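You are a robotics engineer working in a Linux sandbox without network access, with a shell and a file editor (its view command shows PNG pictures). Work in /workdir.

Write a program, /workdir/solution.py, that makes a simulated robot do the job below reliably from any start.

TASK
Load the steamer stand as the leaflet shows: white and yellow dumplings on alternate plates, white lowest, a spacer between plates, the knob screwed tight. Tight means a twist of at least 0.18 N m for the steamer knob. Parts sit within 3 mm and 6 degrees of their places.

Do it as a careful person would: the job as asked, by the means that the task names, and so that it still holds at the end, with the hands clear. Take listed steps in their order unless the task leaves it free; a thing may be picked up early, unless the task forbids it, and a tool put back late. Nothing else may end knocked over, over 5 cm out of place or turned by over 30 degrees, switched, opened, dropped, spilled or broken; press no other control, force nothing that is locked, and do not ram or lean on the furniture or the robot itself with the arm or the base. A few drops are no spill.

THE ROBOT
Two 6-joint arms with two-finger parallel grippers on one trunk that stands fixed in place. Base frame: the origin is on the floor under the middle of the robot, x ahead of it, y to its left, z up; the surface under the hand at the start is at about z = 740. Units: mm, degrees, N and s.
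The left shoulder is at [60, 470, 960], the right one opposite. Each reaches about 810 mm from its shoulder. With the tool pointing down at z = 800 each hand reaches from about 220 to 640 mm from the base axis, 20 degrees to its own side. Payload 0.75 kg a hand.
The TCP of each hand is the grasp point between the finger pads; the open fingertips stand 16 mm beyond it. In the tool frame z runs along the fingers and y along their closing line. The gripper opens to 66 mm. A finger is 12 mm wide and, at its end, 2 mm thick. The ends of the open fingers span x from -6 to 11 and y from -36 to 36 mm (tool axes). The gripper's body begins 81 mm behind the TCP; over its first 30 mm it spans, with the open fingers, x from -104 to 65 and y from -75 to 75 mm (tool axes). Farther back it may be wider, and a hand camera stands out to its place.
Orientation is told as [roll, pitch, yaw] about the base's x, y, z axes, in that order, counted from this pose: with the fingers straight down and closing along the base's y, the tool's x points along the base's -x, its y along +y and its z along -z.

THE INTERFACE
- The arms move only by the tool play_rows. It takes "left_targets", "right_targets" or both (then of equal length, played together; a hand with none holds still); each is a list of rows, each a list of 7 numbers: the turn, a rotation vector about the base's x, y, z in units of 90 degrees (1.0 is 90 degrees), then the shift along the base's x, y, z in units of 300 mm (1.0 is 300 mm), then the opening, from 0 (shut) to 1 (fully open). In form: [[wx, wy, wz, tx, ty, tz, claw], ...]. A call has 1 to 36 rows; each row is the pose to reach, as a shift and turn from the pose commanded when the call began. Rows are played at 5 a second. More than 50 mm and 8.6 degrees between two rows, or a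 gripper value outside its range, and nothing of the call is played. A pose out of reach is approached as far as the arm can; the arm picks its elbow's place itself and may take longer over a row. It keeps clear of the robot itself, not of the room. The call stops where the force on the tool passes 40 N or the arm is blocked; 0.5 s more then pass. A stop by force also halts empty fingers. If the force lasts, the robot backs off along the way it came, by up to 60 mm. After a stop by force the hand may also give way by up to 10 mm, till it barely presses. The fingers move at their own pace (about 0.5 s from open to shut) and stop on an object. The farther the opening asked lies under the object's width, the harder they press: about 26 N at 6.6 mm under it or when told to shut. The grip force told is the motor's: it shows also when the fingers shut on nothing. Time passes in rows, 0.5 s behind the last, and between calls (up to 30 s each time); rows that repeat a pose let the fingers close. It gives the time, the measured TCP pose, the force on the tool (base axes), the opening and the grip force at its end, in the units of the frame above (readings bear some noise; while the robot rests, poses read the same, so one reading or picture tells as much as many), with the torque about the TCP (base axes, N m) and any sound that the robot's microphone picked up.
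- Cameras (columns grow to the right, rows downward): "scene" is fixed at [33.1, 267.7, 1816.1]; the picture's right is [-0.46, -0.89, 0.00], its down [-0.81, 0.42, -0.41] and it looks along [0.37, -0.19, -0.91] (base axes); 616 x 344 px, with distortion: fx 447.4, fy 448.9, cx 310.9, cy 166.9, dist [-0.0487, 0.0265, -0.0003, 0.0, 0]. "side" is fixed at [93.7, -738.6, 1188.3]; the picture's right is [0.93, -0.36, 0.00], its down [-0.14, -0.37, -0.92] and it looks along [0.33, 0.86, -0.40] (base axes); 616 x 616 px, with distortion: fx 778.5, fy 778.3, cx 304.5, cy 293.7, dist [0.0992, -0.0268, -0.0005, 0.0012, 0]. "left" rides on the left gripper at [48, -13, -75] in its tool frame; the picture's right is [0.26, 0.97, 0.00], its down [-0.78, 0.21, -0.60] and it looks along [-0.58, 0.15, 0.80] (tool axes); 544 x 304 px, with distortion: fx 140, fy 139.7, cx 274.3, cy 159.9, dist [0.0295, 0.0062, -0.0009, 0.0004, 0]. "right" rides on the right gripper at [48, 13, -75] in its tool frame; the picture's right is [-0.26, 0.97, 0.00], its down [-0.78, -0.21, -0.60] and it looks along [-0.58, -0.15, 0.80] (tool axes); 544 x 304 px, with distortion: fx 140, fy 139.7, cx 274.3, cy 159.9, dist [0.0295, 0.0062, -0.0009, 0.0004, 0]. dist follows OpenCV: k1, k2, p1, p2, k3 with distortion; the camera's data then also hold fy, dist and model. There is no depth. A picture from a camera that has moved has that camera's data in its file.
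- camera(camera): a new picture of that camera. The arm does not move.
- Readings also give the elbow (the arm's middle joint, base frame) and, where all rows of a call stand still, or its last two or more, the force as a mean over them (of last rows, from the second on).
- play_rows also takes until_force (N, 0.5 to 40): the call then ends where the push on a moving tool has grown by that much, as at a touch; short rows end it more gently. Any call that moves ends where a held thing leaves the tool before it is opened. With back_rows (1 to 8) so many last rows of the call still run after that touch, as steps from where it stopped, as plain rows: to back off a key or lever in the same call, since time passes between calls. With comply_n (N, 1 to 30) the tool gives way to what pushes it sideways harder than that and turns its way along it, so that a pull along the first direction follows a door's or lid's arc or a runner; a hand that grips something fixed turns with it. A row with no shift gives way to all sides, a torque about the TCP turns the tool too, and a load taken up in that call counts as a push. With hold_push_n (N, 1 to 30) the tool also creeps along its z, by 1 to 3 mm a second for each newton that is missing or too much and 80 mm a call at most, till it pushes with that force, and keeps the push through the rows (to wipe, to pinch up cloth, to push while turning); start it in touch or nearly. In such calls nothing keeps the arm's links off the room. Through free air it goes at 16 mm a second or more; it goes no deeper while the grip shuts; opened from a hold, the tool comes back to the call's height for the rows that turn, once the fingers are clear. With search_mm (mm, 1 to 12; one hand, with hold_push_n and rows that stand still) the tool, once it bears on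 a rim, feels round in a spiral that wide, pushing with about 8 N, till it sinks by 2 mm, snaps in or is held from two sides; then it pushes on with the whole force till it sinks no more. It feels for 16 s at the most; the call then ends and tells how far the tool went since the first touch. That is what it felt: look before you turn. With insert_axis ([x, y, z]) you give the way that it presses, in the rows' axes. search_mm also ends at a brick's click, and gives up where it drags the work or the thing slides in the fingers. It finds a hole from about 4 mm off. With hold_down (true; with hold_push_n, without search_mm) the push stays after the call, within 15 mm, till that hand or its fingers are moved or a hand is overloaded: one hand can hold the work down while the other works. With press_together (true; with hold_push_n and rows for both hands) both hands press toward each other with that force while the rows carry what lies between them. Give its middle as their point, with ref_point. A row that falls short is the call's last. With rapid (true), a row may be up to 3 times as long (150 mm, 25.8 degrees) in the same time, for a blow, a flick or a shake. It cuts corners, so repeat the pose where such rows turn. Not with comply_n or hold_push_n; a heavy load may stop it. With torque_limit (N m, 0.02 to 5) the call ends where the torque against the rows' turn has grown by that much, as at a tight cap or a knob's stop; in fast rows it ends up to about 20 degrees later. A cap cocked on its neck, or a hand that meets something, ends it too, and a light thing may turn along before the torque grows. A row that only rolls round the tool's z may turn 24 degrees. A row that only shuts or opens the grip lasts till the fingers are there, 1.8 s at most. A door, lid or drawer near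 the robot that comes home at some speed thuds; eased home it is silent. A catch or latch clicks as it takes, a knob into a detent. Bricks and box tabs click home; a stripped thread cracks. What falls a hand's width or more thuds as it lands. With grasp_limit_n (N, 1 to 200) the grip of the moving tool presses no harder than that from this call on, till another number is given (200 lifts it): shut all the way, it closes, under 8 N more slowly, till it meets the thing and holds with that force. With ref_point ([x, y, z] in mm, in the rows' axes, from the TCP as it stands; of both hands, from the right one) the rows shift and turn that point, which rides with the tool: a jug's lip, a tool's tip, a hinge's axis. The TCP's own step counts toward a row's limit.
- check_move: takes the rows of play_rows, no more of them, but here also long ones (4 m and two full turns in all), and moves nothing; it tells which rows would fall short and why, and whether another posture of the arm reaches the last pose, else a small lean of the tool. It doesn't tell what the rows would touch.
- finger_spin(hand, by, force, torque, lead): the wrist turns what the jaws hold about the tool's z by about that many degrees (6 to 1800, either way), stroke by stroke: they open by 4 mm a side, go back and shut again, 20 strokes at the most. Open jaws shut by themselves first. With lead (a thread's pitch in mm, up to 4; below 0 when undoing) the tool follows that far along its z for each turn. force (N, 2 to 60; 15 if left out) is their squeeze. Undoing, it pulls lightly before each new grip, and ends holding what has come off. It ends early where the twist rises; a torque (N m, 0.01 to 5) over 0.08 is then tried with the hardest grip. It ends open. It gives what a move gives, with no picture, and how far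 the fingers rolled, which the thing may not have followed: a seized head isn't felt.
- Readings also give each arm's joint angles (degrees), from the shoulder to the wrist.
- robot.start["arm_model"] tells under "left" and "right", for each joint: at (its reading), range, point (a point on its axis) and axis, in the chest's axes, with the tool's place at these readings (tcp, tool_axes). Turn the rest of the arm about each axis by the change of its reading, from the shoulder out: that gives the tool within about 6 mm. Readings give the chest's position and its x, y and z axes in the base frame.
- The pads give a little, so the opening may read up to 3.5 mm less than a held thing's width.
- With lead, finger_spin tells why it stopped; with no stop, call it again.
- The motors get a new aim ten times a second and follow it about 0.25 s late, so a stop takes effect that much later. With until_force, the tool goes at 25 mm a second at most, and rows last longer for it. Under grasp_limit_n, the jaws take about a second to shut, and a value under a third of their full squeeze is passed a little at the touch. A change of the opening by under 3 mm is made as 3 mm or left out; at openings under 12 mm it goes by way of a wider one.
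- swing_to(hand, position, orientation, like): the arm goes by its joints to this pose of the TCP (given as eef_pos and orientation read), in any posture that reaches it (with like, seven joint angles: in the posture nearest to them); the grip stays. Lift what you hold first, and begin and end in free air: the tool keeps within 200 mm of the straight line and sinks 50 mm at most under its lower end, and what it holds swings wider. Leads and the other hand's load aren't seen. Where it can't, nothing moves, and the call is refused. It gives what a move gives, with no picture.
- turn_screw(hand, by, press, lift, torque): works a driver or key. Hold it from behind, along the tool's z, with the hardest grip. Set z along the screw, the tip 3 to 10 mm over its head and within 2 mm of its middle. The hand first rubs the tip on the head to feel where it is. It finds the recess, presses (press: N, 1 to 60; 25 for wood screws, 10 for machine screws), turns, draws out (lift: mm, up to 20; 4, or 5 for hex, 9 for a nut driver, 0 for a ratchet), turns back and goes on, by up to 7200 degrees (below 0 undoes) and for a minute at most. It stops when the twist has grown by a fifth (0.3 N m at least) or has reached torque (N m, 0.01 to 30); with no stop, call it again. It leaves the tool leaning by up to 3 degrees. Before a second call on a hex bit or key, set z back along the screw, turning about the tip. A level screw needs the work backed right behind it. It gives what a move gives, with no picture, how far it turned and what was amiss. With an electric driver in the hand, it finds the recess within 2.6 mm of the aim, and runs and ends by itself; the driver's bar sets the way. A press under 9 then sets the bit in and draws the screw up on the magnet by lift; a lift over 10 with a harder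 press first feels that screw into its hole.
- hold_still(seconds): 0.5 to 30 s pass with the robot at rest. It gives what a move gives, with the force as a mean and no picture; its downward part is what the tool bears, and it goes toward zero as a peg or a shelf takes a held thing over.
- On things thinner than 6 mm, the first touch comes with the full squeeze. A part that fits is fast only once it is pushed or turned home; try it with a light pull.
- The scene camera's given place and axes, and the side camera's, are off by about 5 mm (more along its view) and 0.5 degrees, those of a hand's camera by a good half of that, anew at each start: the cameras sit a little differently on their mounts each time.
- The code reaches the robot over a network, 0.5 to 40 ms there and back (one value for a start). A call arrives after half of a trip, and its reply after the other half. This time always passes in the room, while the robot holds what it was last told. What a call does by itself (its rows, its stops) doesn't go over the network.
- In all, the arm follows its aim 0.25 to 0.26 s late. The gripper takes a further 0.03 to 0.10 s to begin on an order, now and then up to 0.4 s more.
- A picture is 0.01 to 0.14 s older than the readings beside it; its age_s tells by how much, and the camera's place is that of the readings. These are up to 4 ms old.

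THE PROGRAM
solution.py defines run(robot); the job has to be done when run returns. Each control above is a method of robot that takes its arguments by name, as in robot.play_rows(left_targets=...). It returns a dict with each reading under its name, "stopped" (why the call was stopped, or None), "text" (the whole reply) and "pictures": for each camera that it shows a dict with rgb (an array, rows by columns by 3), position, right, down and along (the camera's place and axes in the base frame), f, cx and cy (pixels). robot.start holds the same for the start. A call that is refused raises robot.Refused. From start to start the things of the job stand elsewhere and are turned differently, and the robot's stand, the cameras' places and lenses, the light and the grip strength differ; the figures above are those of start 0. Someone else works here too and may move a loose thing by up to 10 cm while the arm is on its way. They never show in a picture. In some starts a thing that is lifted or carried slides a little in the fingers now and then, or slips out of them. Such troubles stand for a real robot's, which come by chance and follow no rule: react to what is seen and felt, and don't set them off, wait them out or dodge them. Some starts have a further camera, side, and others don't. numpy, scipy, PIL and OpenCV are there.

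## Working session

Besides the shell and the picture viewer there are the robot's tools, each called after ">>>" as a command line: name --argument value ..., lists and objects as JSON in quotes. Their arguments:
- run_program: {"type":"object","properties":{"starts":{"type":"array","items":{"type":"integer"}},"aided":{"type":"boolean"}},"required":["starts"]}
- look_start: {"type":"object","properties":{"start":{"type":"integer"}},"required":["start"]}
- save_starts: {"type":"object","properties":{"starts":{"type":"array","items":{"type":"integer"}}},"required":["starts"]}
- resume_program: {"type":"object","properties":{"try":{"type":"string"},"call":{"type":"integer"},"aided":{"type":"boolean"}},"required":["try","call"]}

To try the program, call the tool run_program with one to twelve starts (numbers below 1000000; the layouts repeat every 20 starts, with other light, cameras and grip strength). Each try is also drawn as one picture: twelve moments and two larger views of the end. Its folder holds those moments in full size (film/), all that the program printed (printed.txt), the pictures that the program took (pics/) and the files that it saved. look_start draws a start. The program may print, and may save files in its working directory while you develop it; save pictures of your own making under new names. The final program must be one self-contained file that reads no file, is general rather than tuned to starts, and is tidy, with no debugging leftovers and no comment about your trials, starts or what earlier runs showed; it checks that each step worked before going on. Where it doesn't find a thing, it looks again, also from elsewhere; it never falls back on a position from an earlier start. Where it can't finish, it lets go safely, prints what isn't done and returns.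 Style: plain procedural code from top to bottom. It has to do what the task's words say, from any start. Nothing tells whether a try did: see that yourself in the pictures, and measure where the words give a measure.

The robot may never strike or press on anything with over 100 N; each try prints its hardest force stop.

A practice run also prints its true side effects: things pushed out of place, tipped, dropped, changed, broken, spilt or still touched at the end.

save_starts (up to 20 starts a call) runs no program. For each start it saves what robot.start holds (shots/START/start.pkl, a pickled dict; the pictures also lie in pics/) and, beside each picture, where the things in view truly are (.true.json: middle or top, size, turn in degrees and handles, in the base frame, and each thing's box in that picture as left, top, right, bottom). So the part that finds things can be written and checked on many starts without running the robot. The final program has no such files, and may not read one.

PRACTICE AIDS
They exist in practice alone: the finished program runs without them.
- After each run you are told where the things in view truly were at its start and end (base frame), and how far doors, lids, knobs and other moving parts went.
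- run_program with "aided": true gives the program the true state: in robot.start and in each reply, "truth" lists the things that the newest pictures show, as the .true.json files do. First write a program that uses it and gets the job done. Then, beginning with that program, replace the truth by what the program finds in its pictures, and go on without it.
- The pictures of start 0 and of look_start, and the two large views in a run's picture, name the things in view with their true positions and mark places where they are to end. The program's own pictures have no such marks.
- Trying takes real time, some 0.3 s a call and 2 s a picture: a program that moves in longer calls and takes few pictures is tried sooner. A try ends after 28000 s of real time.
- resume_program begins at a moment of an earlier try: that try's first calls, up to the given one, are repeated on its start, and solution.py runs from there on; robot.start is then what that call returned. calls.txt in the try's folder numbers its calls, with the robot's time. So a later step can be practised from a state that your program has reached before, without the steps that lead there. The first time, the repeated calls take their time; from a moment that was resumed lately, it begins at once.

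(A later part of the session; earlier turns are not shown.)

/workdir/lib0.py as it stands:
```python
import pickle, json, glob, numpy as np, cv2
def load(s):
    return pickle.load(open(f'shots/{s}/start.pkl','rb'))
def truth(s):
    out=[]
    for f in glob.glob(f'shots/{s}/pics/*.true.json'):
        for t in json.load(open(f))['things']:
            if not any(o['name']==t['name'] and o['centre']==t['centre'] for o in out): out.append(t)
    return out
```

View /workdir/v/a.png

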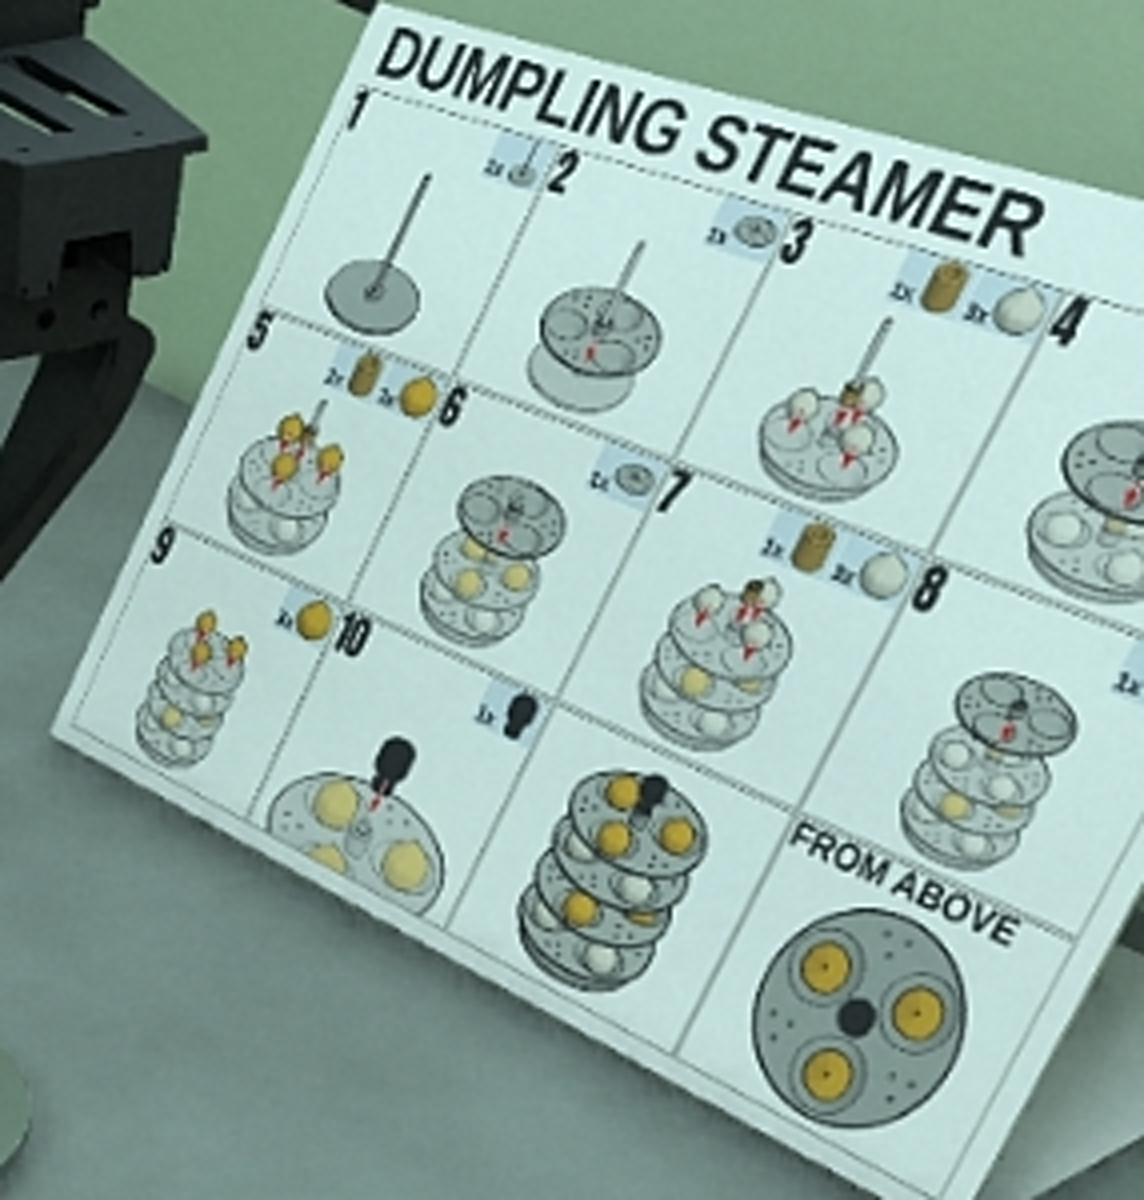

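>>> look_start --start 1

```text
clock: 0.0
left_eef_pos: [279.1, 80.2, 1052.8]
left_orientation: [0.7, 0.4, 0.0]
left_contact_force: [0.6, -1.7, 0.4]
left_ft_torque: [0.03, -0.01, 0.02]
left_grip_width: 66.0
left_grasp_force: 0.1
left_joint angles: [60.6, 18.5, 0.0, 66.4, 0.1, 96.0, 60.6]
left_elbow: [134.1, 338.1, 1225.9]
right_eef_pos: [445.8, -294.9, 1021.2]
right_orientation: [-0.3, 0.7, 0.1]
right_contact_force: [0.9, 0.6, -0.2]
right_ft_torque: [0.01, -0.05, -0.01]
right_grip_width: 66.0
right_grasp_force: 0.2
right_joint angles: [24.4, 13.3, 0.0, 80.0, 0.0, 87.5, 24.3]
right_elbow: [176.1, -418.0, 1237.9]
chest position: [-0.1, -0.1, 959.9]
chest axes: [[1.0, 0.0, 0.0], [0.0, 1.0, 0.0], [0.0, 0.0, 1.0]]
pictures: runs/002_start1/pics/000_scene.png, runs/002_start1/pics/000_right.png, runs/002_start1/pics/000_left.png, runs/002_start1/pics/000_side.png
```

```bash
cd /workdir; python3 -c "
from lib0 import *
L=[]
im=load(1)['pictures']['side']['rgb']; L.append(cv2.resize(im[370:430,175:235],None,fx=6,fy=6,interpolation=cv2.INTER_CUBIC))
im=load(2)['pictures']['side']['rgb']; L.append(cv2.resize(im[355:415,195:255],None,fx=6,fy=6,interpolation=cv2.INTER_CUBIC))
im=load(0)['pictures']['side']['rgb']; L.append(cv2.resize(im[370:430,160:220],None,fx=6,fy=6,interpolation=cv2.INTER_CUBIC))
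im=load(14)['pictures']['side']['rgb']; L.append(cv2.resize(im[325:385,157:217],None,fx=6,fy=6,interpolation=cv2.INTER_CUBIC))
top=(255*(np.hstack(L)/255.)**0.6).astype(np.uint8)
im=load(17)['pictures']['side']['rgb']; b=cv2.resize(im[260:530,0:480],None,fx=3,fy=3,interpolation=cv2.INTER_CUBIC)
cv2.imwrite('v/a.png',np.vstack([top,b])[...,::-1])
"
```

```text
(no output)
```

View /workdir/v/a.png

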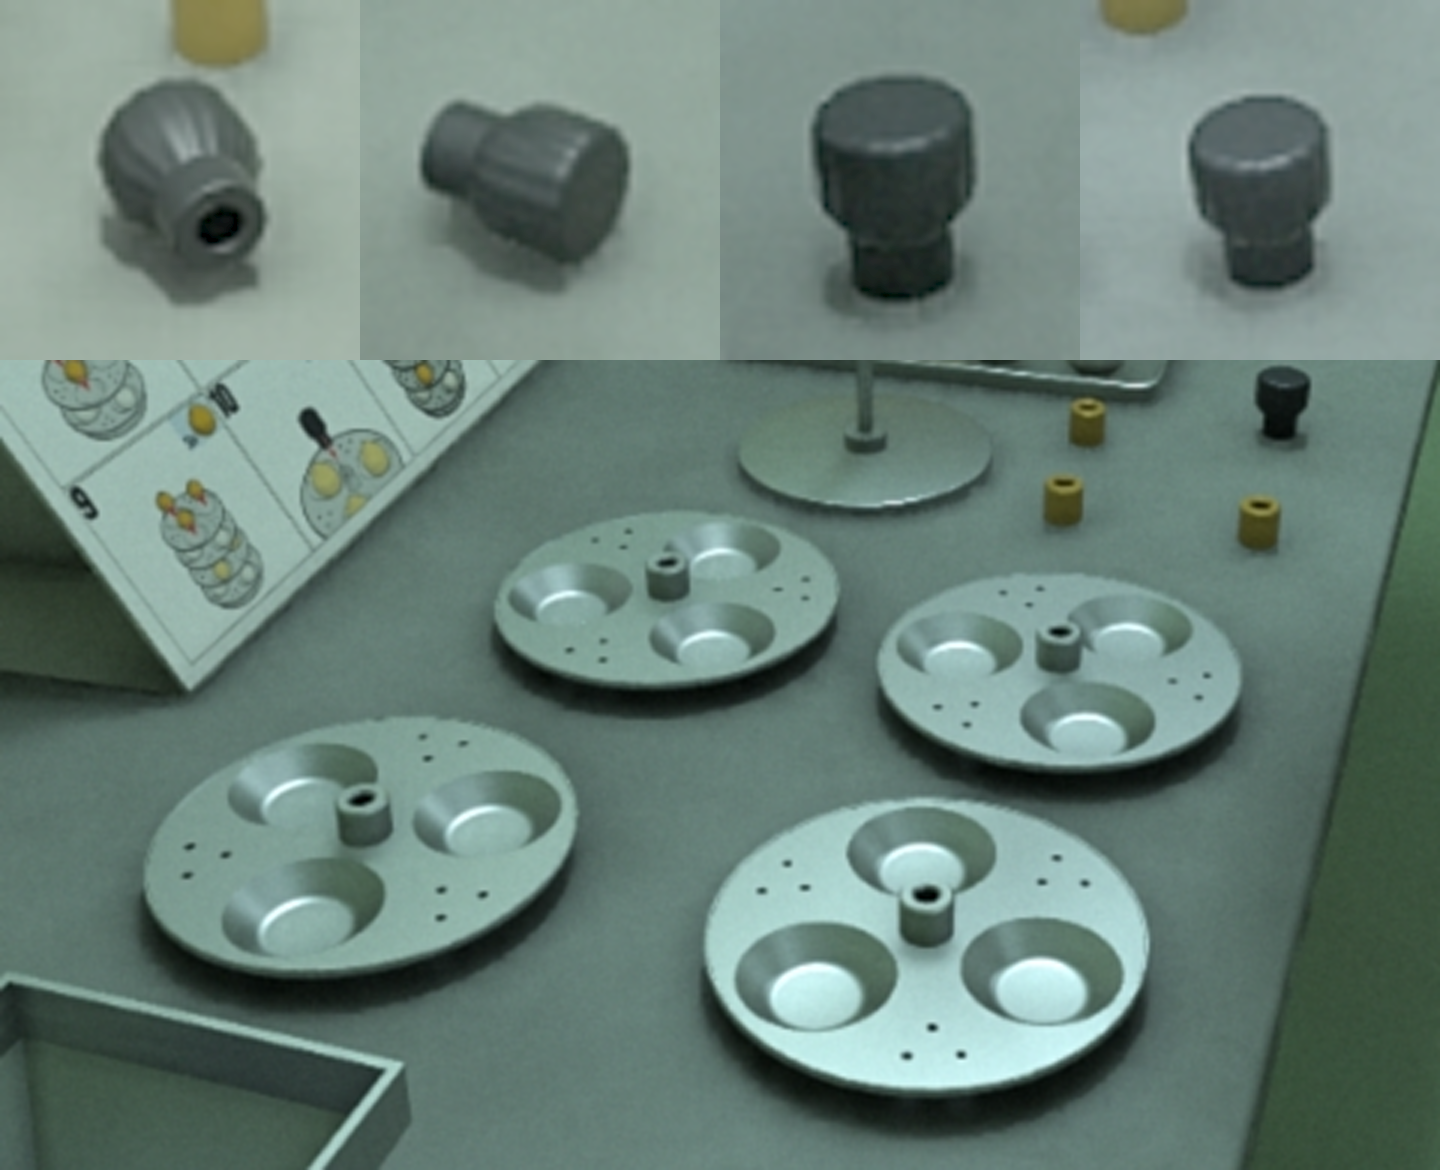

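```bash
cd /workdir; mkdir -p dev; cat > dev/base.py <<'E'
import numpy as np, cv2, pickle, time
from scipy.spatial.transform import Rotation as Rot
R0=np.diag([-1.,1,-1])
SIDE={'left':1,'right':-1}
L1,L2,L3=305.9,300.,199.7
def rot(v): return Rot.from_rotvec(np.radians(v)).as_matrix()
def rotvec(R): return np.degrees(Rot.from_matrix(R).as_rotvec())
def shoulder(h): return np.array([60.,470*SIDE[h],960])
def fk(h,q):
    s=SIDE[h]
    A=rot([0,0,-s*q[0]])
    E=shoulder(h)+A@rot([0,q[1]-78.75,0])@[L1,0,0]
    F=A@rot([0,q[1]+q[2]-90,0])
    W=E+F@[L2,0,0]
    T=F@rot([-s*q[3],0,0])@rot([0,q[4],0])@rot([-s*q[5],0,0])
    R=T@np.array([[0,0,1.],[0,1,0],[-1,0,0]])
    return W+L3*R[:,2],R
def ik(h,p,R):
    s=SIDE[h]
    W=p-L3*R[:,2]-shoulder(h)
    d=np.linalg.norm(W)
    if d>L1+L2-.5 or d<80: return None
    az=np.degrees(np.arctan2(W[1],W[0])); el=np.degrees(np.arcsin(W[2]/d))
    e1=el+np.degrees(np.arccos((L1**2+d*d-L2**2)/(2*L1*d)))
    e2=el-np.degrees(np.arccos((L2**2+d*d-L1**2)/(2*L2*d)))
    F=rot([0,0,az])@rot([0,-e2,0])
    T=F.T@R@np.array([[0,0,1.],[0,1,0],[-1,0,0]]).T
    a,b,c=Rot.from_matrix(T).as_euler('XYX',degrees=True)
    return np.array([-s*az,78.75-e1,11.25+e1-e2,-s*a,b,-s*c])
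def tool(heading,tilt):
    """camera side (tool x) faces heading; fingers lean toward heading by tilt"""
    return rot([0,0,heading+180])@rot([0,tilt,0])@R0
S={}
LOG=[]
def note(r,tag=''):
    S['r']=r
    LOG.append((tag,{k:v for k,v in r.items() if k not in('scene','side','left','right')},{h:(S[h][0].copy(),S[h][1].copy(),S[h][2]) for h in SIDE if h in S}))
    return r
def pose(h):
    r=S['r']
    return np.array(r[h+'_eef_pos']),Rot.from_euler('xyz',r[h+'_orientation'],degrees=True).as_matrix()@R0
def joints(h): return np.delete(np.array(S['r'][h+'_joint angles']),2)
def init(robot):
    S['robot']=robot; note(robot.start,'start')
    for h in SIDE: S[h]=[*pose(h),min(1,robot.start[h+'_grip_width']/66)]
def play(h,path,tag='',**kw):
    r=None
    for i in range(0,len(path),36):
        p0,Rc,g=S[h]
        rows=[[*(rotvec(R@Rc.T)/90),*((p-p0)/300),g] for p,R,g in path[i:i+36]]
        r=S['robot'].play_rows(**{h+'_targets':[[float(x) for x in w] for w in rows]},**kw)
        S[h]=list(path[i:i+36][-1])
        note(r,tag)
        if r['stopped']:
            print('STOP',r['stopped']); S[h][:2]=pose(h); break
    return r
def line(h,p,R=None,g=None,step=25,hold=1,**kw):
    p0,Rc,g0=S[h]; R=Rc if R is None else R; g=g0 if g is None else g; p=np.array(p,float)
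    w=rotvec(R@Rc.T); n=int(max(np.linalg.norm(p-p0)/step,np.linalg.norm(w)/7))+1
    return play(h,[(p0+(p-p0)*k/n,rot(w*k/n)@Rc,g) for k in range(1,n+1)]+[(p,R,g)]*hold,**kw)
def jmove(h,p,R,g=None,hold=1,**kw):
    p0,Rc,g0=S[h]; g=g0 if g is None else g
    q0=ik(h,p0,Rc); q1=ik(h,np.array(p,float),R)
    n=1
    while True:
        P=[fk(h,q0+(q1-q0)*k/n) for k in range(n+1)]
        if all(np.linalg.norm(a[0]-b[0])<35 and np.linalg.norm(rotvec(a[1]@b[1].T))<8.2 for a,b in zip(P,P[1:])): break
        n+=1
    return play(h,[(a,b,g) for a,b in P[1:]+[P[-1]]*hold],**kw)
def pic(c,tag=''):
    r=note(S['robot'].camera(camera=c),tag) ; return r['pictures'][c]
def err(h):
    p,R=pose(h); return (p-S[h][0]).round(1),rotvec(R@S[h][1].T).round(2),(joints(h)-ik(h,*S[h][:2])).round(2)
def save(): pickle.dump(LOG,open('log.pkl','wb'))
E
cat > dev/e1.py <<'E'
def run(robot):
    init(robot)
    t=time.time()
    r=line('left',[300,300,1050]); print(time.time()-t); print(r['text']); print(list(r),list(r['pictures']))
    print(err('left'))
    t=time.time()
    r=robot.camera(camera='scene'); print(time.time()-t); print(r['text']); print(list(r),list(r['pictures']))
    for hd in (159,69+180,69,-21):
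        jmove('right',[250,-330,920],tool(hd,0)); print(err('right'), joints('right'))
        r=robot.camera(camera='side'); LOG.append(('side',{**S['r'],**r},None))
    line('right',[250,-330,920],tool(69,0),g=0)
    r=robot.camera(camera='side'); LOG.append(('side',{**S['r'],**r},None))
    for g in (0,.27,.5,1):
        line('right',[250,-330,920],g=g,hold=3)
        r=robot.camera(camera='right'); LOG.append(('right',{**S['r'],**r},None))
    save()
E
cat dev/base.py dev/e1.py > solution.py
python3 -c "
import sys; sys.path.insert(0,'dev')
from base import *; from lib0 import *
for s in (0,1,17):
  d=load(s); S['r']=d
  for h in SIDE:
    p,R=pose(h); print(joints(h), ik(h,p,R).round(2), (fk(h,joints(h))[0]-p).round(2), rotvec(fk(h,joints(h))[1]@R.T).round(2))
for hd in (159,249,69,-21): print(ik('right',np.array([250,-330,920.]),tool(hd,0)))
print(tool(0,40).round(2))
"
```

```text
[51.5 15.  78.7  0.1 86.9 51.4] [5.156e+01 1.503e+01 7.871e+01 8.000e-02 8.696e+01 5.145e+01] [0.41 0.04 0.3 ] [-0.09 -0.05  0.01]
[50.9 11.6 80.6  0.1 88.5 50.8] [5.094e+01 1.159e+01 8.065e+01 7.000e-02 8.846e+01 5.083e+01] [ 0.17 -0.05  0.19] [ 0.02  0.02 -0.01]
[60.6 18.5 66.4  0.1 96.  60.6] [6.066e+01 1.836e+01 6.657e+01 1.000e-02 9.588e+01 6.066e+01] [ 0.26 -0.21 -0.22] [ 0.04  0.13 -0.01]
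[24.4 13.3 80.   0.  87.5 24.3] [2.440e+01 1.325e+01 8.009e+01 1.000e-02 8.742e+01 2.430e+01] [ 0.16 -0.02  0.1 ] [-0.03  0.03 -0.  ]
[51.8 16.2 74.2  0.1 90.6 51.6] [5.176e+01 1.617e+01 7.413e+01 4.000e-02 9.062e+01 5.165e+01] [-0.51 -0.24 -0.6 ] [ 0.02  0.1  -0.1 ]
[-48.4   3.3  98.6  -0.1  80.1 -48.4] [-48.45   3.22  98.69  -0.12  80.06 -48.41] [ 0.54 -0.   -0.05] [0.03 0.   0.04]
[ 36.38435182 -16.23847246 135.15082092   0.          61.08765154
  57.38435182]
[ 36.38435182 -16.23847246 135.15082092   0.          61.08765154
 -32.61564818]
[ 3.63843518e+01 -1.62384725e+01  1.35150821e+02  1.27222187e-14
  6.10876515e+01  1.47384352e+02]
[  36.38435182  -16.23847246  135.15082092    0.           61.08765154
 -122.61564818]
[[ 0.77 -0.    0.64]
 [-0.   -1.   -0.  ]
 [ 0.64  0.   -0.77]]
```

>>> run_program --starts '[0]' --aided true

```text
start 0: the program ran to its end; ended at 28 s after 20 calls; force stops 0; side effects: none; picture: runs/003_start0/film.png
truly, at the start (base frame, mm): steamer stand middle [384.0, 64.0, 826.0], turned -95.0 degrees; steamer plate middle [266.0, 275.0, 754.0], turned -90.0 degrees; white dumpling middle [351.0, -130.0, 759.0], turned 5.0 degrees; white dumpling middle [330.0, -186.0, 759.0], turned 31.0 degrees; white dumpling middle [308.0, -239.0, 759.0], turned -72.0 degrees; brass spacer middle [286.0, 122.0, 750.0], turned -115.0 degrees; steamer plate middle [457.0, 266.0, 754.0], turned -60.0 degrees; yellow dumpling middle [457.0, -170.0, 759.0], turned -18.0 degrees; yellow dumpling middle [437.0, -223.0, 759.0], turned -177.0 degrees; yellow dumpling middle [417.0, -279.0, 759.0], turned 103.0 degrees; brass spacer middle [272.0, 78.0, 750.0], turned -75.0 degrees; steamer plate middle [258.0, 474.0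, 754.0], turned -40.0 degrees; white dumpling middle [404.0, -151.0, 759.0], turned -142.0 degrees; white dumpling middle [383.0, -203.0, 759.0], turned -8.0 degrees; white dumpling middle [363.0, -257.0, 759.0], turned 32.0 degrees; brass spacer middle [308.0, -52.0, 750.0], turned -90.0 degrees
truly, at the end (base frame, mm): steamer stand middle [384.0, 64.0, 826.0], turned -95.0 degrees; steamer plate middle [266.0, 275.0, 754.0], turned -90.0 degrees; white dumpling middle [351.0, -130.0, 759.0], turned 5.0 degrees; white dumpling middle [330.0, -186.0, 759.0], turned 31.0 degrees; white dumpling middle [308.0, -239.0, 759.0], turned -72.0 degrees; brass spacer middle [286.0, 122.0, 750.0], turned -115.0 degrees; steamer plate middle [457.0, 266.0, 754.0], turned -60.0 degrees; yellow dumpling middle [457.0, -170.0, 759.0], turned -18.0 degrees; yellow dumpling middle [437.0, -223.0, 759.0], turned -177.0 degrees; yellow dumpling middle [417.0, -279.0, 759.0], turned 103.0 degrees; brass spacer middle [272.0, 78.0, 750.0], turned -75.0 degrees; steamer plate middle [258.0, 474.0, 754.0], turned -40.0 degrees; white dumpling middle [404.0, -151.0, 759.0], turned -142.0 degrees; white dumpling middle [383.0, -203.0, 759.0], turned -8.0 degrees; white dumpling middle [363.0, -257.0, 759.0], turned 32.0 degrees; brass spacer middle [308.0, -52.0, 750.0], turned -90.0 degrees
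0.9636094570159912
clock: 2.2
left_eef_pos: [303.1, 297.7, 1051.1]
left_orientation: [0.5, 0.8, -0.1]
left_contact_force: [9.3, -7.7, 3.2]
left_ft_torque: [-0.08, -0.32, 0.01]
left_grip_width: 65.9
left_grasp_force: 0.1
left_joint angles: [35.3, -11.0, 0.0, 103.9, 0.1, 88.0, 35.1]
left_elbow: [61.0, 468.8, 1265.9]
right_eef_pos: [322.1, -146.9, 1030.5]
right_orientation: [-0.5, 0.4, 0.1]
right_contact_force: [-0.4, -0.5, -1.4]
right_ft_torque: [0.21, -0.04, -0.04]
right_grip_width: 65.9
right_grasp_force: 0.1
right_joint angles: [50.9, 11.6, 0.0, 80.6, 0.0, 88.5, 50.8]
right_elbow: [135.1, -377.8, 1242.1]
left joints allow a turn about the tool's z of: [210.0, -140.0]
chest position: [0.1, -0.1, 960.1]
chest axes: [[1.0, 0.0, 0.0], [0.0, 1.0, 0.0], [0.0, 0.0, 1.0]]
['stopped', 'text', 'clock', 'left_eef_pos', 'left_orientation', 'left_contact_force', 'left_ft_torque', 'left_grip_width', 'left_grasp_force', 'left_joint angles', 'left_elbow', 'right_eef_pos', 'right_orientation', 'right_contact_force', 'right_ft_torque', 'right_grip_width', 'right_grasp_force', 'right_joint angles', 'right_elbow', "left joints allow a turn about the tool's z of", 'chest position', 'chest axes', 'truth', 'pictures'] []
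(array([ 3.1, -2.3,  1.1]), array([ 0. ,  0.3, -0. ]), array([-0.09,  0.82, -1.01,  0.22,  0.4 , -0.2 ]))
0.42586779594421387
taken
['stopped', 'text', 'taken', 'truth', 'pictures'] ['scene']
(array([-1.7,  0.8,  3.4]), array([-0.09,  0.04,  0.2 ]), array([ 0.42, -0.46, -0.35, -0.1 ,  0.91,  0.22])) [ 3.680e+01 -1.670e+01  1.348e+02 -1.000e-01  6.200e+01  5.760e+01]
(array([-2.9, -1.9,  3.7]), array([0.5 , 1.31, 0.2 ]), array([-0.88, -0.56, -0.35,  1.2 ,  1.71, -1.68])) [ 35.5 -16.8 134.8   1.2  62.8 -34.3]
(array([-2.7, -2.3,  4. ]), array([-1.39, -0.  ,  0.11]), array([ 0.92, -0.56, -0.35, -1.2 ,  1.81,  1.42])) [ 37.3 -16.8 134.8  -1.2  62.9 148.8]
(array([-3. , -2.1,  4.7]), array([-0.97,  1.66, -0.08]), array([-0.08,  0.04, -1.15,  0.2 ,  2.91, -0.18])) [  36.3  -16.2  134.     0.2   64.  -122.8]
```

```bash
cd /workdir; ls runs/003_start0 runs/003_start0/pics; cat runs/003_start0/calls.txt | cut -c1-200 | head; python3 -c "
import cv2,glob,numpy as np
F=sorted(glob.glob('runs/003_start0/pics/*side.png'))
print(F)
L=[(255*(cv2.imread(f)/255.)**0.55).astype(np.uint8) for f in F[-5:]]
cv2.imwrite('v/a.png',np.vstack([np.hstack(L[:2]),np.hstack([L[4],L[3]])]))
F=sorted(glob.glob('runs/003_start0/pics/*right.png'))
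L=[(255*(cv2.imread(f)/255.)**0.7).astype(np.uint8) for f in F[-4:]]
cv2.imwrite('v/b.png',np.vstack([np.hstack(L[:2]),np.hstack(L[2:])]))
"
```

```text
runs/003_start0:
calls.txt
film
film.png
log.pkl
pics
printed.txt
solution.py

runs/003_start0/pics:
000_left.json
000_left.png
000_right.json
000_right.png
000_scene.json
000_scene.png
000_side.json
000_side.png
002_scene.json
002_scene.png
004_side.json
004_side.png
007_side.json
007_side.png
010_side.json
010_side.png
013_side.json
013_side.png
015_side.json
015_side.png
017_right.json
017_right.png
020_right.json
020_right.png
022_right.json
022_right.png
024_right.json
024_right.png
1 2.2 s play_rows
2 2.2 s camera
3 4.5 s play_rows
4 4.5 s camera
5 7.4 s play_rows
6 7.5 s camera
7 12.6 s play_rows
8 12.6 s camera
9 20.0 s play_rows
10 20.0 s camera
['runs/003_start0/pics/000_side.png', 'runs/003_start0/pics/004_side.png', 'runs/003_start0/pics/007_side.png', 'runs/003_start0/pics/010_side.png', 'runs/003_start0/pics/013_side.png', 'runs/003_start0/pics/015_side.png']
```

View /workdir/v/a.png

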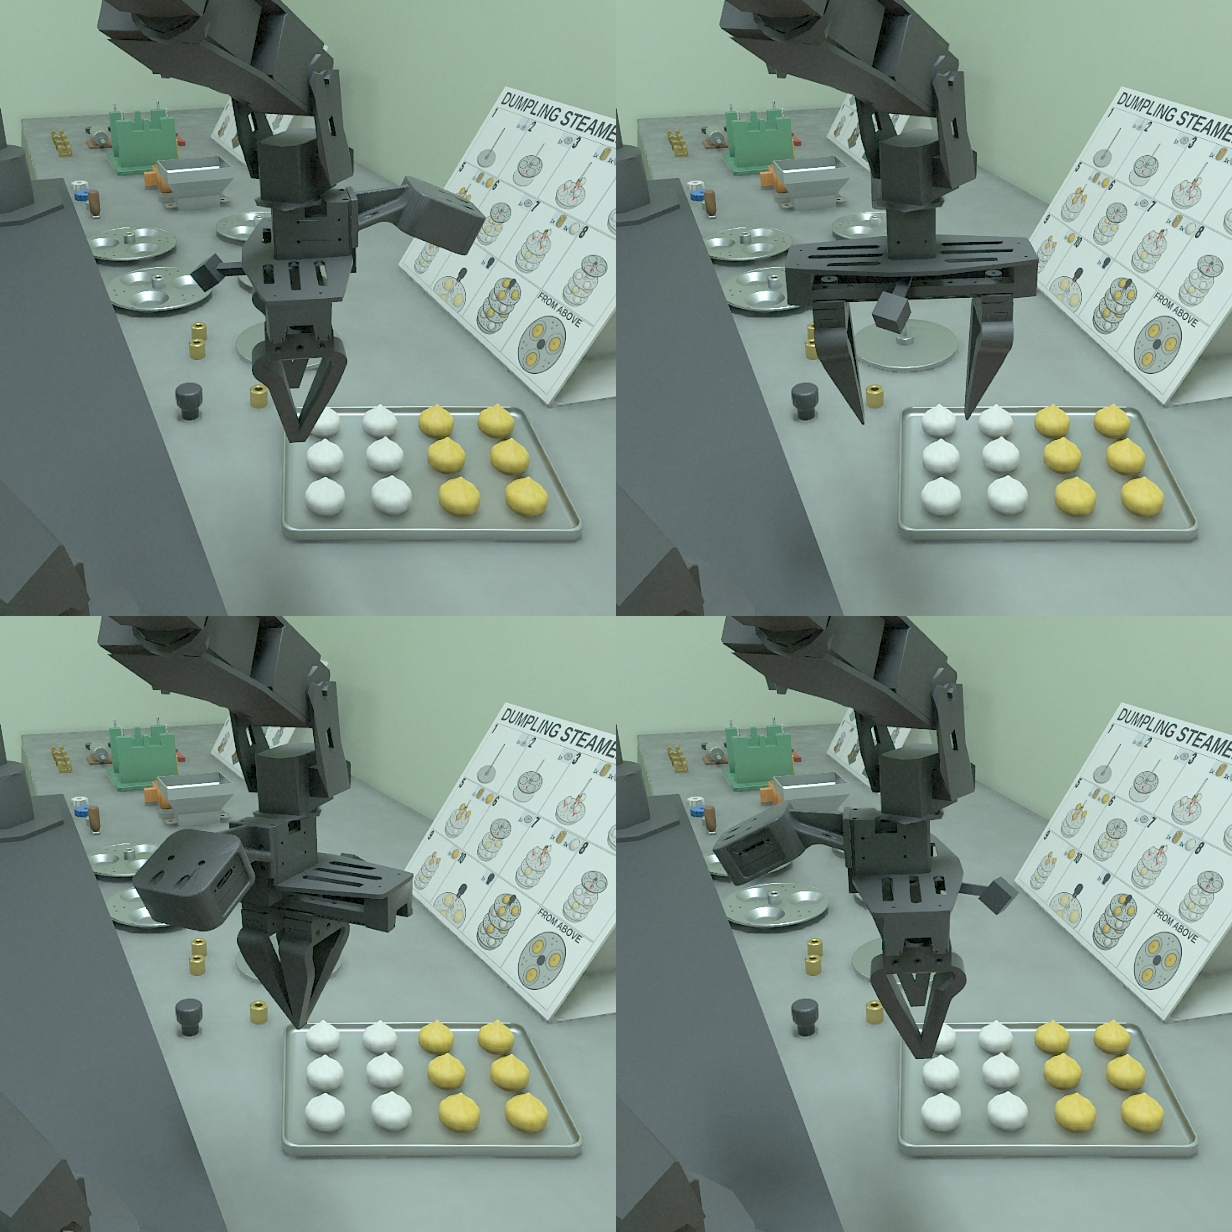

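View /workdir/v/b.png

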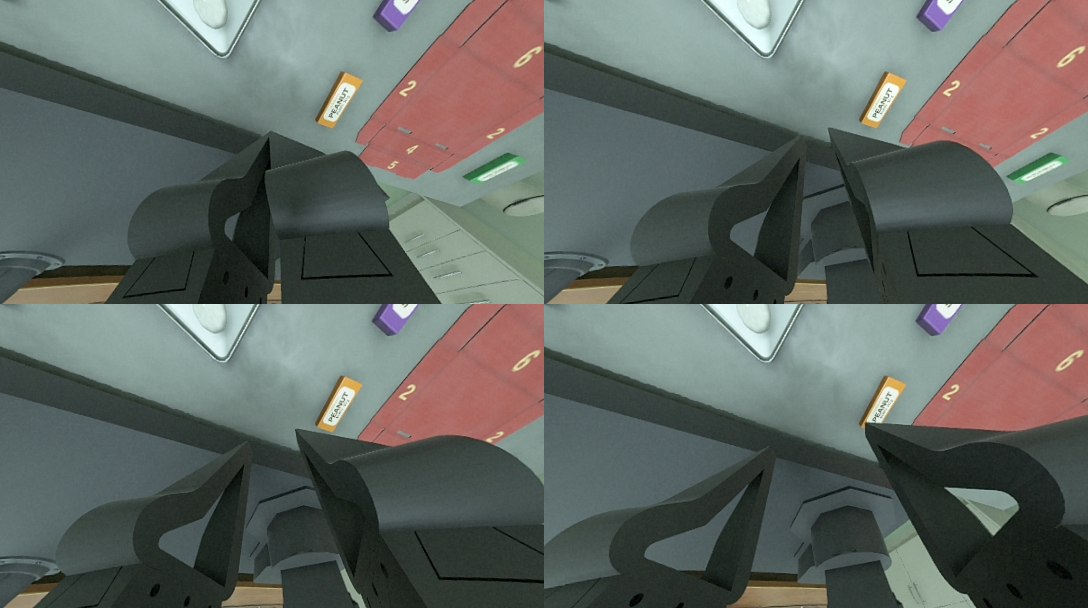

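```bash
cd /workdir; cat >> dev/base.py <<'E'
def pic(c,tag=''):
    r=S['robot'].camera(camera=c); note({**S['r'],**r},tag or c); return r['pictures'][c]
class Cam: pass
def camof(p):
    return dict(t=np.array(p['position'],float),R=Rot.from_matrix(np.array([p['right'],p['down'],p['along']]).T).as_matrix(),
      K=np.array([[p['f'],0,p['cx']],[0,p.get('fy',p['f']),p['cy']],[0,0,1.]]),d=np.array(p.get('dist',np.zeros(5)),float),rgb=p['rgb'])
def project(c,P):
    X=(np.asarray(P,float)-c['t'])@c['R']; z=np.maximum(X[...,2],1e-3)
    x=X[...,0]/z; y=X[...,1]/z; r2=np.minimum(x*x+y*y,8); k1,k2,p1,p2,k3=c['d']
    f=1+k1*r2+k2*r2**2+k3*r2**3
    return np.stack([c['K'][0,0]*(x*f+2*p1*x*y+p2*(r2+2*x*x))+c['K'][0,2],c['K'][1,1]*(y*f+p1*(r2+2*y*y)+2*p2*x*y)+c['K'][1,2]],-1)
def rays(c,uv):
    uv=np.asarray(uv,float)
    xy=cv2.undistortPointsIter(uv.reshape(-1,1,2),c['K'],c['d'],None,None,(cv2.TERM_CRITERIA_COUNT,40,0)).reshape(-1,2)
    d=np.c_[xy,np.ones(len(xy))]@c['R'].T
    return (d/np.linalg.norm(d,axis=1)[:,None]).reshape(uv.shape[:-1]+(3,))
def onplane(c,uv,z,axis=2):
    d=rays(c,uv); return c['t']+d*((z-c['t'][axis])/d[...,axis])[...,None]
def topview(c,xy,half,z,res=1.):
    a=np.arange(-half,half+res/2,res); X,Y=np.meshgrid(xy[0]-a,xy[1]-a,indexing='ij')
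    uv=project(c,np.stack([X,Y,np.full_like(X,z)],-1)).astype(np.float32)
    return cv2.remap(c['rgb'],uv[...,0],uv[...,1],cv2.INTER_CUBIC)
E
python3 -c "
import sys; sys.path.insert(0,'dev')
from base import *; from lib0 import *
np.set_printoptions(suppress=True,precision=1)
L=pickle.load(open('runs/003_start0/log.pkl','rb'))
V=[r for t,r,_ in L if t=='side']
def tc(r):
    S['r']=r; p,R=pose('right'); c=camof(r['pictures']['side']); c['t']=R.T@(c['t']-p); c['R']=R.T@c['R']; return c
A,B,C,D,E=[tc(r) for r in V]
print('cubeA',onplane(A,[(207,273),(190,270),(216,253),(207,293)],15,1))
print('cubeD',onplane(D,[(381,281),(401,278),(382,301)],15,1))
print('cubeB',onplane(B,[(275,311),(256,316),(295,303),(287,283)],53,0))
print('tipsB',onplane(B,[(247,425),(351,420)],10,0))
print('railB',onplane(B,[(170,268),(424,266),(172,305),(420,297),(200,345),(397,345),(234,305),(362,305)],18,0))
print('tipA',onplane(A,[(291,441),(307,441)],-34,1),onplane(A,[(252,360),(348,358)],-48,1),onplane(A,[(262,302),(343,300),(269,338),(333,337)],-75,1),onplane(A,[(244,258),(272,210),(357,200)],0,1))
print('tipD',onplane(D,[(301,442),(317,442)],34,1),onplane(D,[(255,360),(351,362)],48,1),onplane(D,[(252,297),(334,297),(264,336),(330,336)],75,1))
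print('d405A',onplane(A,[(467,253),(488,218),(407,232)],-21,1))
c=camof(load(17)['pictures']['side'])
c2=camof(load(18)['pictures']['side'])
p=onplane(c,(309,455),754); print(p)
p2=onplane(c2,(282,468),754); print(p2)
cv2.imwrite('v/a.png',np.hstack([topview(c,p,90,754,.25),topview(c2,p2,90,754,.25)])[...,::-1])
"
cat > dev/e2.py <<'E'
def run(robot):
    init(robot)
    rng=np.random.default_rng(0)
    T=robot.start['truth']
    st=np.array([t['centre'] for t in T if 'stand' in t['name']][0])
    jmove('right',[250,-500,1000],tool(180,0))
    for h in ('left','right'):
        s=SIDE[h]
        Q=[]
        while len(Q)<30:
            p=np.array([st[0]+rng.uniform(-150,40),st[1]+(rng.uniform(-20,400) if h=='left' else rng.uniform(-250,60)),rng.uniform(830,950)])
            if abs(p[1]-st[1])<200: p[2]=rng.uniform(945,970)
            az=np.degrees(np.arctan2(*(p-shoulder(h))[1::-1]))
            R=tool(az+rng.uniform(-150,150),rng.choice([0,20,40]))
            q=ik(h,p,R)
            if q is None or abs(q[5])>165 or q[2]>150 or q[2]<30 or abs(q[3])>100 or not 15<q[4]<115 or (p-200*R[:,2])[0]>st[0]+30: continue
            Q.append((q[5],p,R))
        Q.sort(key=lambda a:a[0])
        for _,p,R in Q:
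            line(h,[*S[h][0][:2],1000],hold=0)
            if ik(h,np.array([*p[:2],1000]),R) is None: continue
            jmove(h,[*p[:2],1000],R,hold=0)
            line(h,p,hold=2)
            print(h,*err(h),S['r'][h+'_contact_force'])
            pic(h); pic('side')
        line(h,[*S[h][0][:2],1000],hold=0)
        jmove(h,[150,s*750,1000],tool(180,0))
    pic('scene')
    save()
E
cat dev/base.py dev/e2.py > solution.py
```

```text
cubeA [[ 59.6  15.  -83.1]
 [ 70.1  15.  -85.1]
 [ 53.4  15.  -96.4]
 [ 60.3  15.  -69.5]]
cubeD [[ 44.5  15.  -89.8]
 [ 56.   15.  -91.9]
 [ 45.8  15.  -77.2]]
cubeB [[  53.    16.6  -88.9]
 [  53.    26.9  -85.6]
 [  53.     5.9  -93.8]
 [  53.    10.4 -105.4]]
tipsB [[ 10.   35.   11.5]
 [ 10.  -31.3   6.2]]
railB [[  18.    78.1  -98.5]
 [  18.   -67.5 -103.2]
 [  18.    77.9  -75.2]
 [  18.   -66.8  -83.8]
 [  18.    62.3  -49.3]
 [  18.   -55.7  -52.1]
 [  18.    41.7  -76. ]
 [  18.   -33.3  -77.8]]
tipA [[  7.  -34.    8.3]
 [ -2.8 -34.    8.3]] [[ 28.4 -48.  -55.3]
 [-25.9 -48.  -56.5]] [[  20.4  -75.  -103.1]
 [ -20.9  -75.  -104.2]
 [  17.2  -75.   -82.6]
 [ -16.1  -75.   -83.2]] [[  35.     0.   -98.8]
 [  17.6    0.  -128.7]
 [ -31.9    0.  -134.7]]
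tipD [[-0.3 34.   8.9]
 [ 9.4 34.   8.6]] [[-27.3  48.  -53.2]
 [ 26.8  48.  -53.2]] [[ -27.    75.  -102.5]
 [  14.6   75.  -103.4]
 [ -20.9   75.   -80.8]
 [  13.3   75.   -81.6]]
d405A [[ -93.6  -21.  -109.6]
 [-103.4  -21.  -130.3]
 [ -59.   -21.  -122.2]]
[415.2 359.  754. ]
[329.5 386.1 754. ]
```

View /workdir/v/a.png

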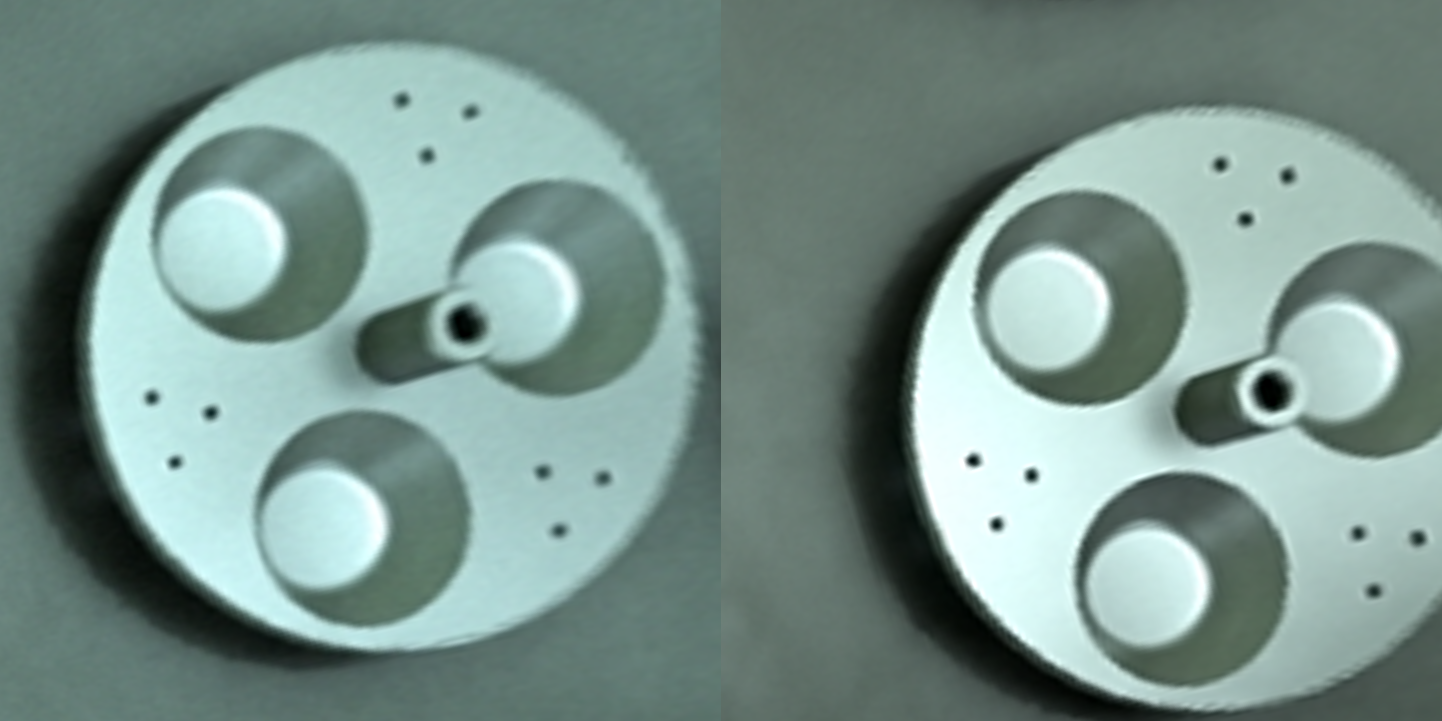

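>>> run_program --starts '[0]' --aided true

```text
start 0: the program ran to its end; ended at 298 s after 298 calls; force stops 0; side effects: none; picture: runs/004_start0/film.png
truly, at the start (base frame, mm): steamer stand middle [384.0, 64.0, 826.0], turned -95.0 degrees; steamer plate middle [266.0, 275.0, 754.0], turned -90.0 degrees; white dumpling middle [351.0, -130.0, 759.0], turned 5.0 degrees; white dumpling middle [330.0, -186.0, 759.0], turned 31.0 degrees; white dumpling middle [308.0, -239.0, 759.0], turned -72.0 degrees; brass spacer middle [286.0, 122.0, 750.0], turned -115.0 degrees; steamer plate middle [457.0, 266.0, 754.0], turned -60.0 degrees; yellow dumpling middle [457.0, -170.0, 759.0], turned -18.0 degrees; yellow dumpling middle [437.0, -223.0, 759.0], turned -177.0 degrees; yellow dumpling middle [417.0, -279.0, 759.0], turned 103.0 degrees; brass spacer middle [272.0, 78.0, 750.0], turned -75.0 degrees; steamer plate middle [258.0, 474.0, 754.0], turned -40.0 degrees; white dumpling middle [404.0, -151.0, 759.0], turned -142.0 degrees; white dumpling middle [383.0, -203.0, 759.0], turned -8.0 degrees; white dumpling middle [363.0, -257.0, 759.0], turned 32.0 degrees; brass spacer middle [308.0, -52.0, 750.0], turned -90.0 degrees
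truly, at the end (base frame, mm): steamer stand middle [384.0, 64.0, 826.0], turned -95.0 degrees; steamer plate middle [266.0, 275.0, 754.0], turned -90.0 degrees; white dumpling middle [351.0, -130.0, 759.0], turned 5.0 degrees; white dumpling middle [330.0, -186.0, 759.0], turned 31.0 degrees; white dumpling middle [308.0, -239.0, 759.0], turned -72.0 degrees; brass spacer middle [286.0, 122.0, 750.0], turned -115.0 degrees; steamer plate middle [457.0, 266.0, 754.0], turned -60.0 degrees; yellow dumpling middle [457.0, -170.0, 759.0], turned -18.0 degrees; yellow dumpling middle [437.0, -223.0, 759.0], turned -177.0 degrees; yellow dumpling middle [417.0, -279.0, 759.0], turned 103.0 degrees; brass spacer middle [272.0, 78.0, 750.0], turned -75.0 degrees; steamer plate middle [258.0, 474.0, 754.0], turned -40.0 degrees; white dumpling middle [404.0, -151.0, 759.0], turned -142.0 degrees; white dumpling middle [383.0, -203.0, 759.0], turned -8.0 degrees; white dumpling middle [363.0, -257.0, 759.0], turned 32.0 degrees; brass spacer middle [308.0, -52.0, 750.0], turned -90.0 degrees
9  0.6  -0.98] [-0.   -0.14 -2.05  2.63  3.43 -2.62] [-0.1, 0.4, 6.0]
right [-0.2 -1.9  1.9] [-1.78  0.49 -0.65] [ 0.07  0.69 -2.36  1.13  3.31 -1.54] [0.9, 2.5, 4.8]
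right [-2.6 -0.6  1.6] [-1.83  0.62 -0.65] [ 0.34  0.63 -2.02  1.75  3.26 -1.79] [-1.0, 3.7, 4.8]
right [ -6.    1.2 -21.1] [-3.19  0.17  2.67] [ 0.86  1.87  0.63 -0.9  -0.14 -1.89] [10.6, 28.5, 3.4]
right [-3.3  1.2  7.7] [-0.54 -1.35  2.  ] [ 0.61 -0.91 -0.01 -0.5   0.46 -1.8 ] [-0.9, 1.6, 5.2]
right [-4.1  2.6  6.1] [-1.28 -0.63  2.07] [ 0.77 -0.58 -0.13 -0.3   0.6  -2.16] [0.1, 2.7, 5.1]
right [-2.7  1.2  4.9] [-1.39 -0.9   1.94] [ 0.5  -0.18 -0.44 -0.38  0.66 -2.36] [0.5, 2.7, 5.9]
right [-4.6  2.1 -5.1] [-1.8  -0.03  2.59] [ 1.12  0.77 -0.23 -1.4   0.75 -1.29] [9.2, 10.1, 3.0]
right [-3.8  2.1  7.4] [-1.42 -0.53  1.8 ] [ 0.99 -0.6  -0.25 -0.56  1.27 -1.76] [0.9, 2.1, 5.0]
right [-3.8  2.1  6.4] [-1.08 -0.9   2.59] [ 1.09  0.15 -1.48 -1.4   1.73 -1.39] [1.7, 3.6, 4.9]
right [-4.1  0.2  7.7] [-1.4   0.71  2.5 ] [ 0.79 -0.16 -0.94 -0.84  2.43 -1.94] [-0.5, 1.0, 3.9]
right [-4.2  1.6 -4.2] [-2.05  2.22  2.23] [ 0.42  1.98 -2.25  0.3   3.37 -1.87] [7.9, 9.0, 2.9]
right [-3.1  1.1  5.6] [-1.3   1.37  2.34] [ 0.13  1.18 -3.02  0.4   3.74 -2.29] [2.6, 3.8, 5.3]
right [-3.1  0.7  8.1] [0.93 0.65 2.38] [ 0.19 -0.09 -1.05 -0.02  2.44 -1.22] [2.0, 1.8, 5.3]
right [-4.9  2.2 -0.2] [-1.92  1.72  2.25] [ 0.34  2.3  -3.85  0.8   4.15 -1.98] [4.0, 9.7, 5.7]
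right [ -4.5   1.5 -13.3] [-2.35  2.89  2.51] [ 0.24  2.86 -2.29  0.7   3.14 -2.31] [11.2, 15.8, 2.8]
right [-4.4  2.1  7.7] [-0.45  1.58  2.42] [ 0.27 -0.06 -1.55  0.8   3.1  -2.54] [1.0, 2.6, 4.9]
right [-4.5  1.7  7.7] [ 1.38 -0.12  2.68] [ 0.09 -0.46 -0.63  0.35  2.08 -2.04] [1.1, 1.2, 4.2]
right [-4.3  0.3  5.8] [ 0.93 -0.06  2.08] [ 0.07 -0.14 -0.53  0.59  1.37 -1.77] [1.7, 2.6, 4.8]
right [-2.5  2.1  5.3] [-0.64  1.51  2.22] [-0.11  0.96 -2.63  1.2   2.87 -2.52] [1.2, 2.4, 5.9]
right [-4.   2.2  9.4] [ 0.9  -0.98  2.32] [ 0.19 -0.92 -0.69  0.29  1.42 -1.81] [0.5, 0.4, 6.2]
right [-2.9  1.6  7.4] [ 0.67 -0.86  2.23] [-0.05 -0.61 -0.39  0.92  1.05 -2.7 ] [0.8, 0.7, 6.2]
right [-4.5  3.4  7.2] [ 0.45 -1.06  2.45] [ 0.19 -0.62 -0.27  1.05  0.86 -2.94] [1.4, 1.3, 4.6]
right [-3.7  1.4  8.4] [0.65 1.01 2.03] [-0.1  -0.42 -0.86  1.2   1.48 -2.33] [1.8, 1.7, 5.4]
right [-3.5  2.6  7.8] [ 0.64 -0.41  2.4 ] [ 0.21 -1.21  0.03  1.22  1.04 -3.16] [1.7, 1.8, 5.8]
right [-3.2  1.4 -1.1] [0.3  1.27 2.23] [-0.06  0.27 -0.37  1.2   0.4  -2.28] [5.2, 8.7, 4.2]
```

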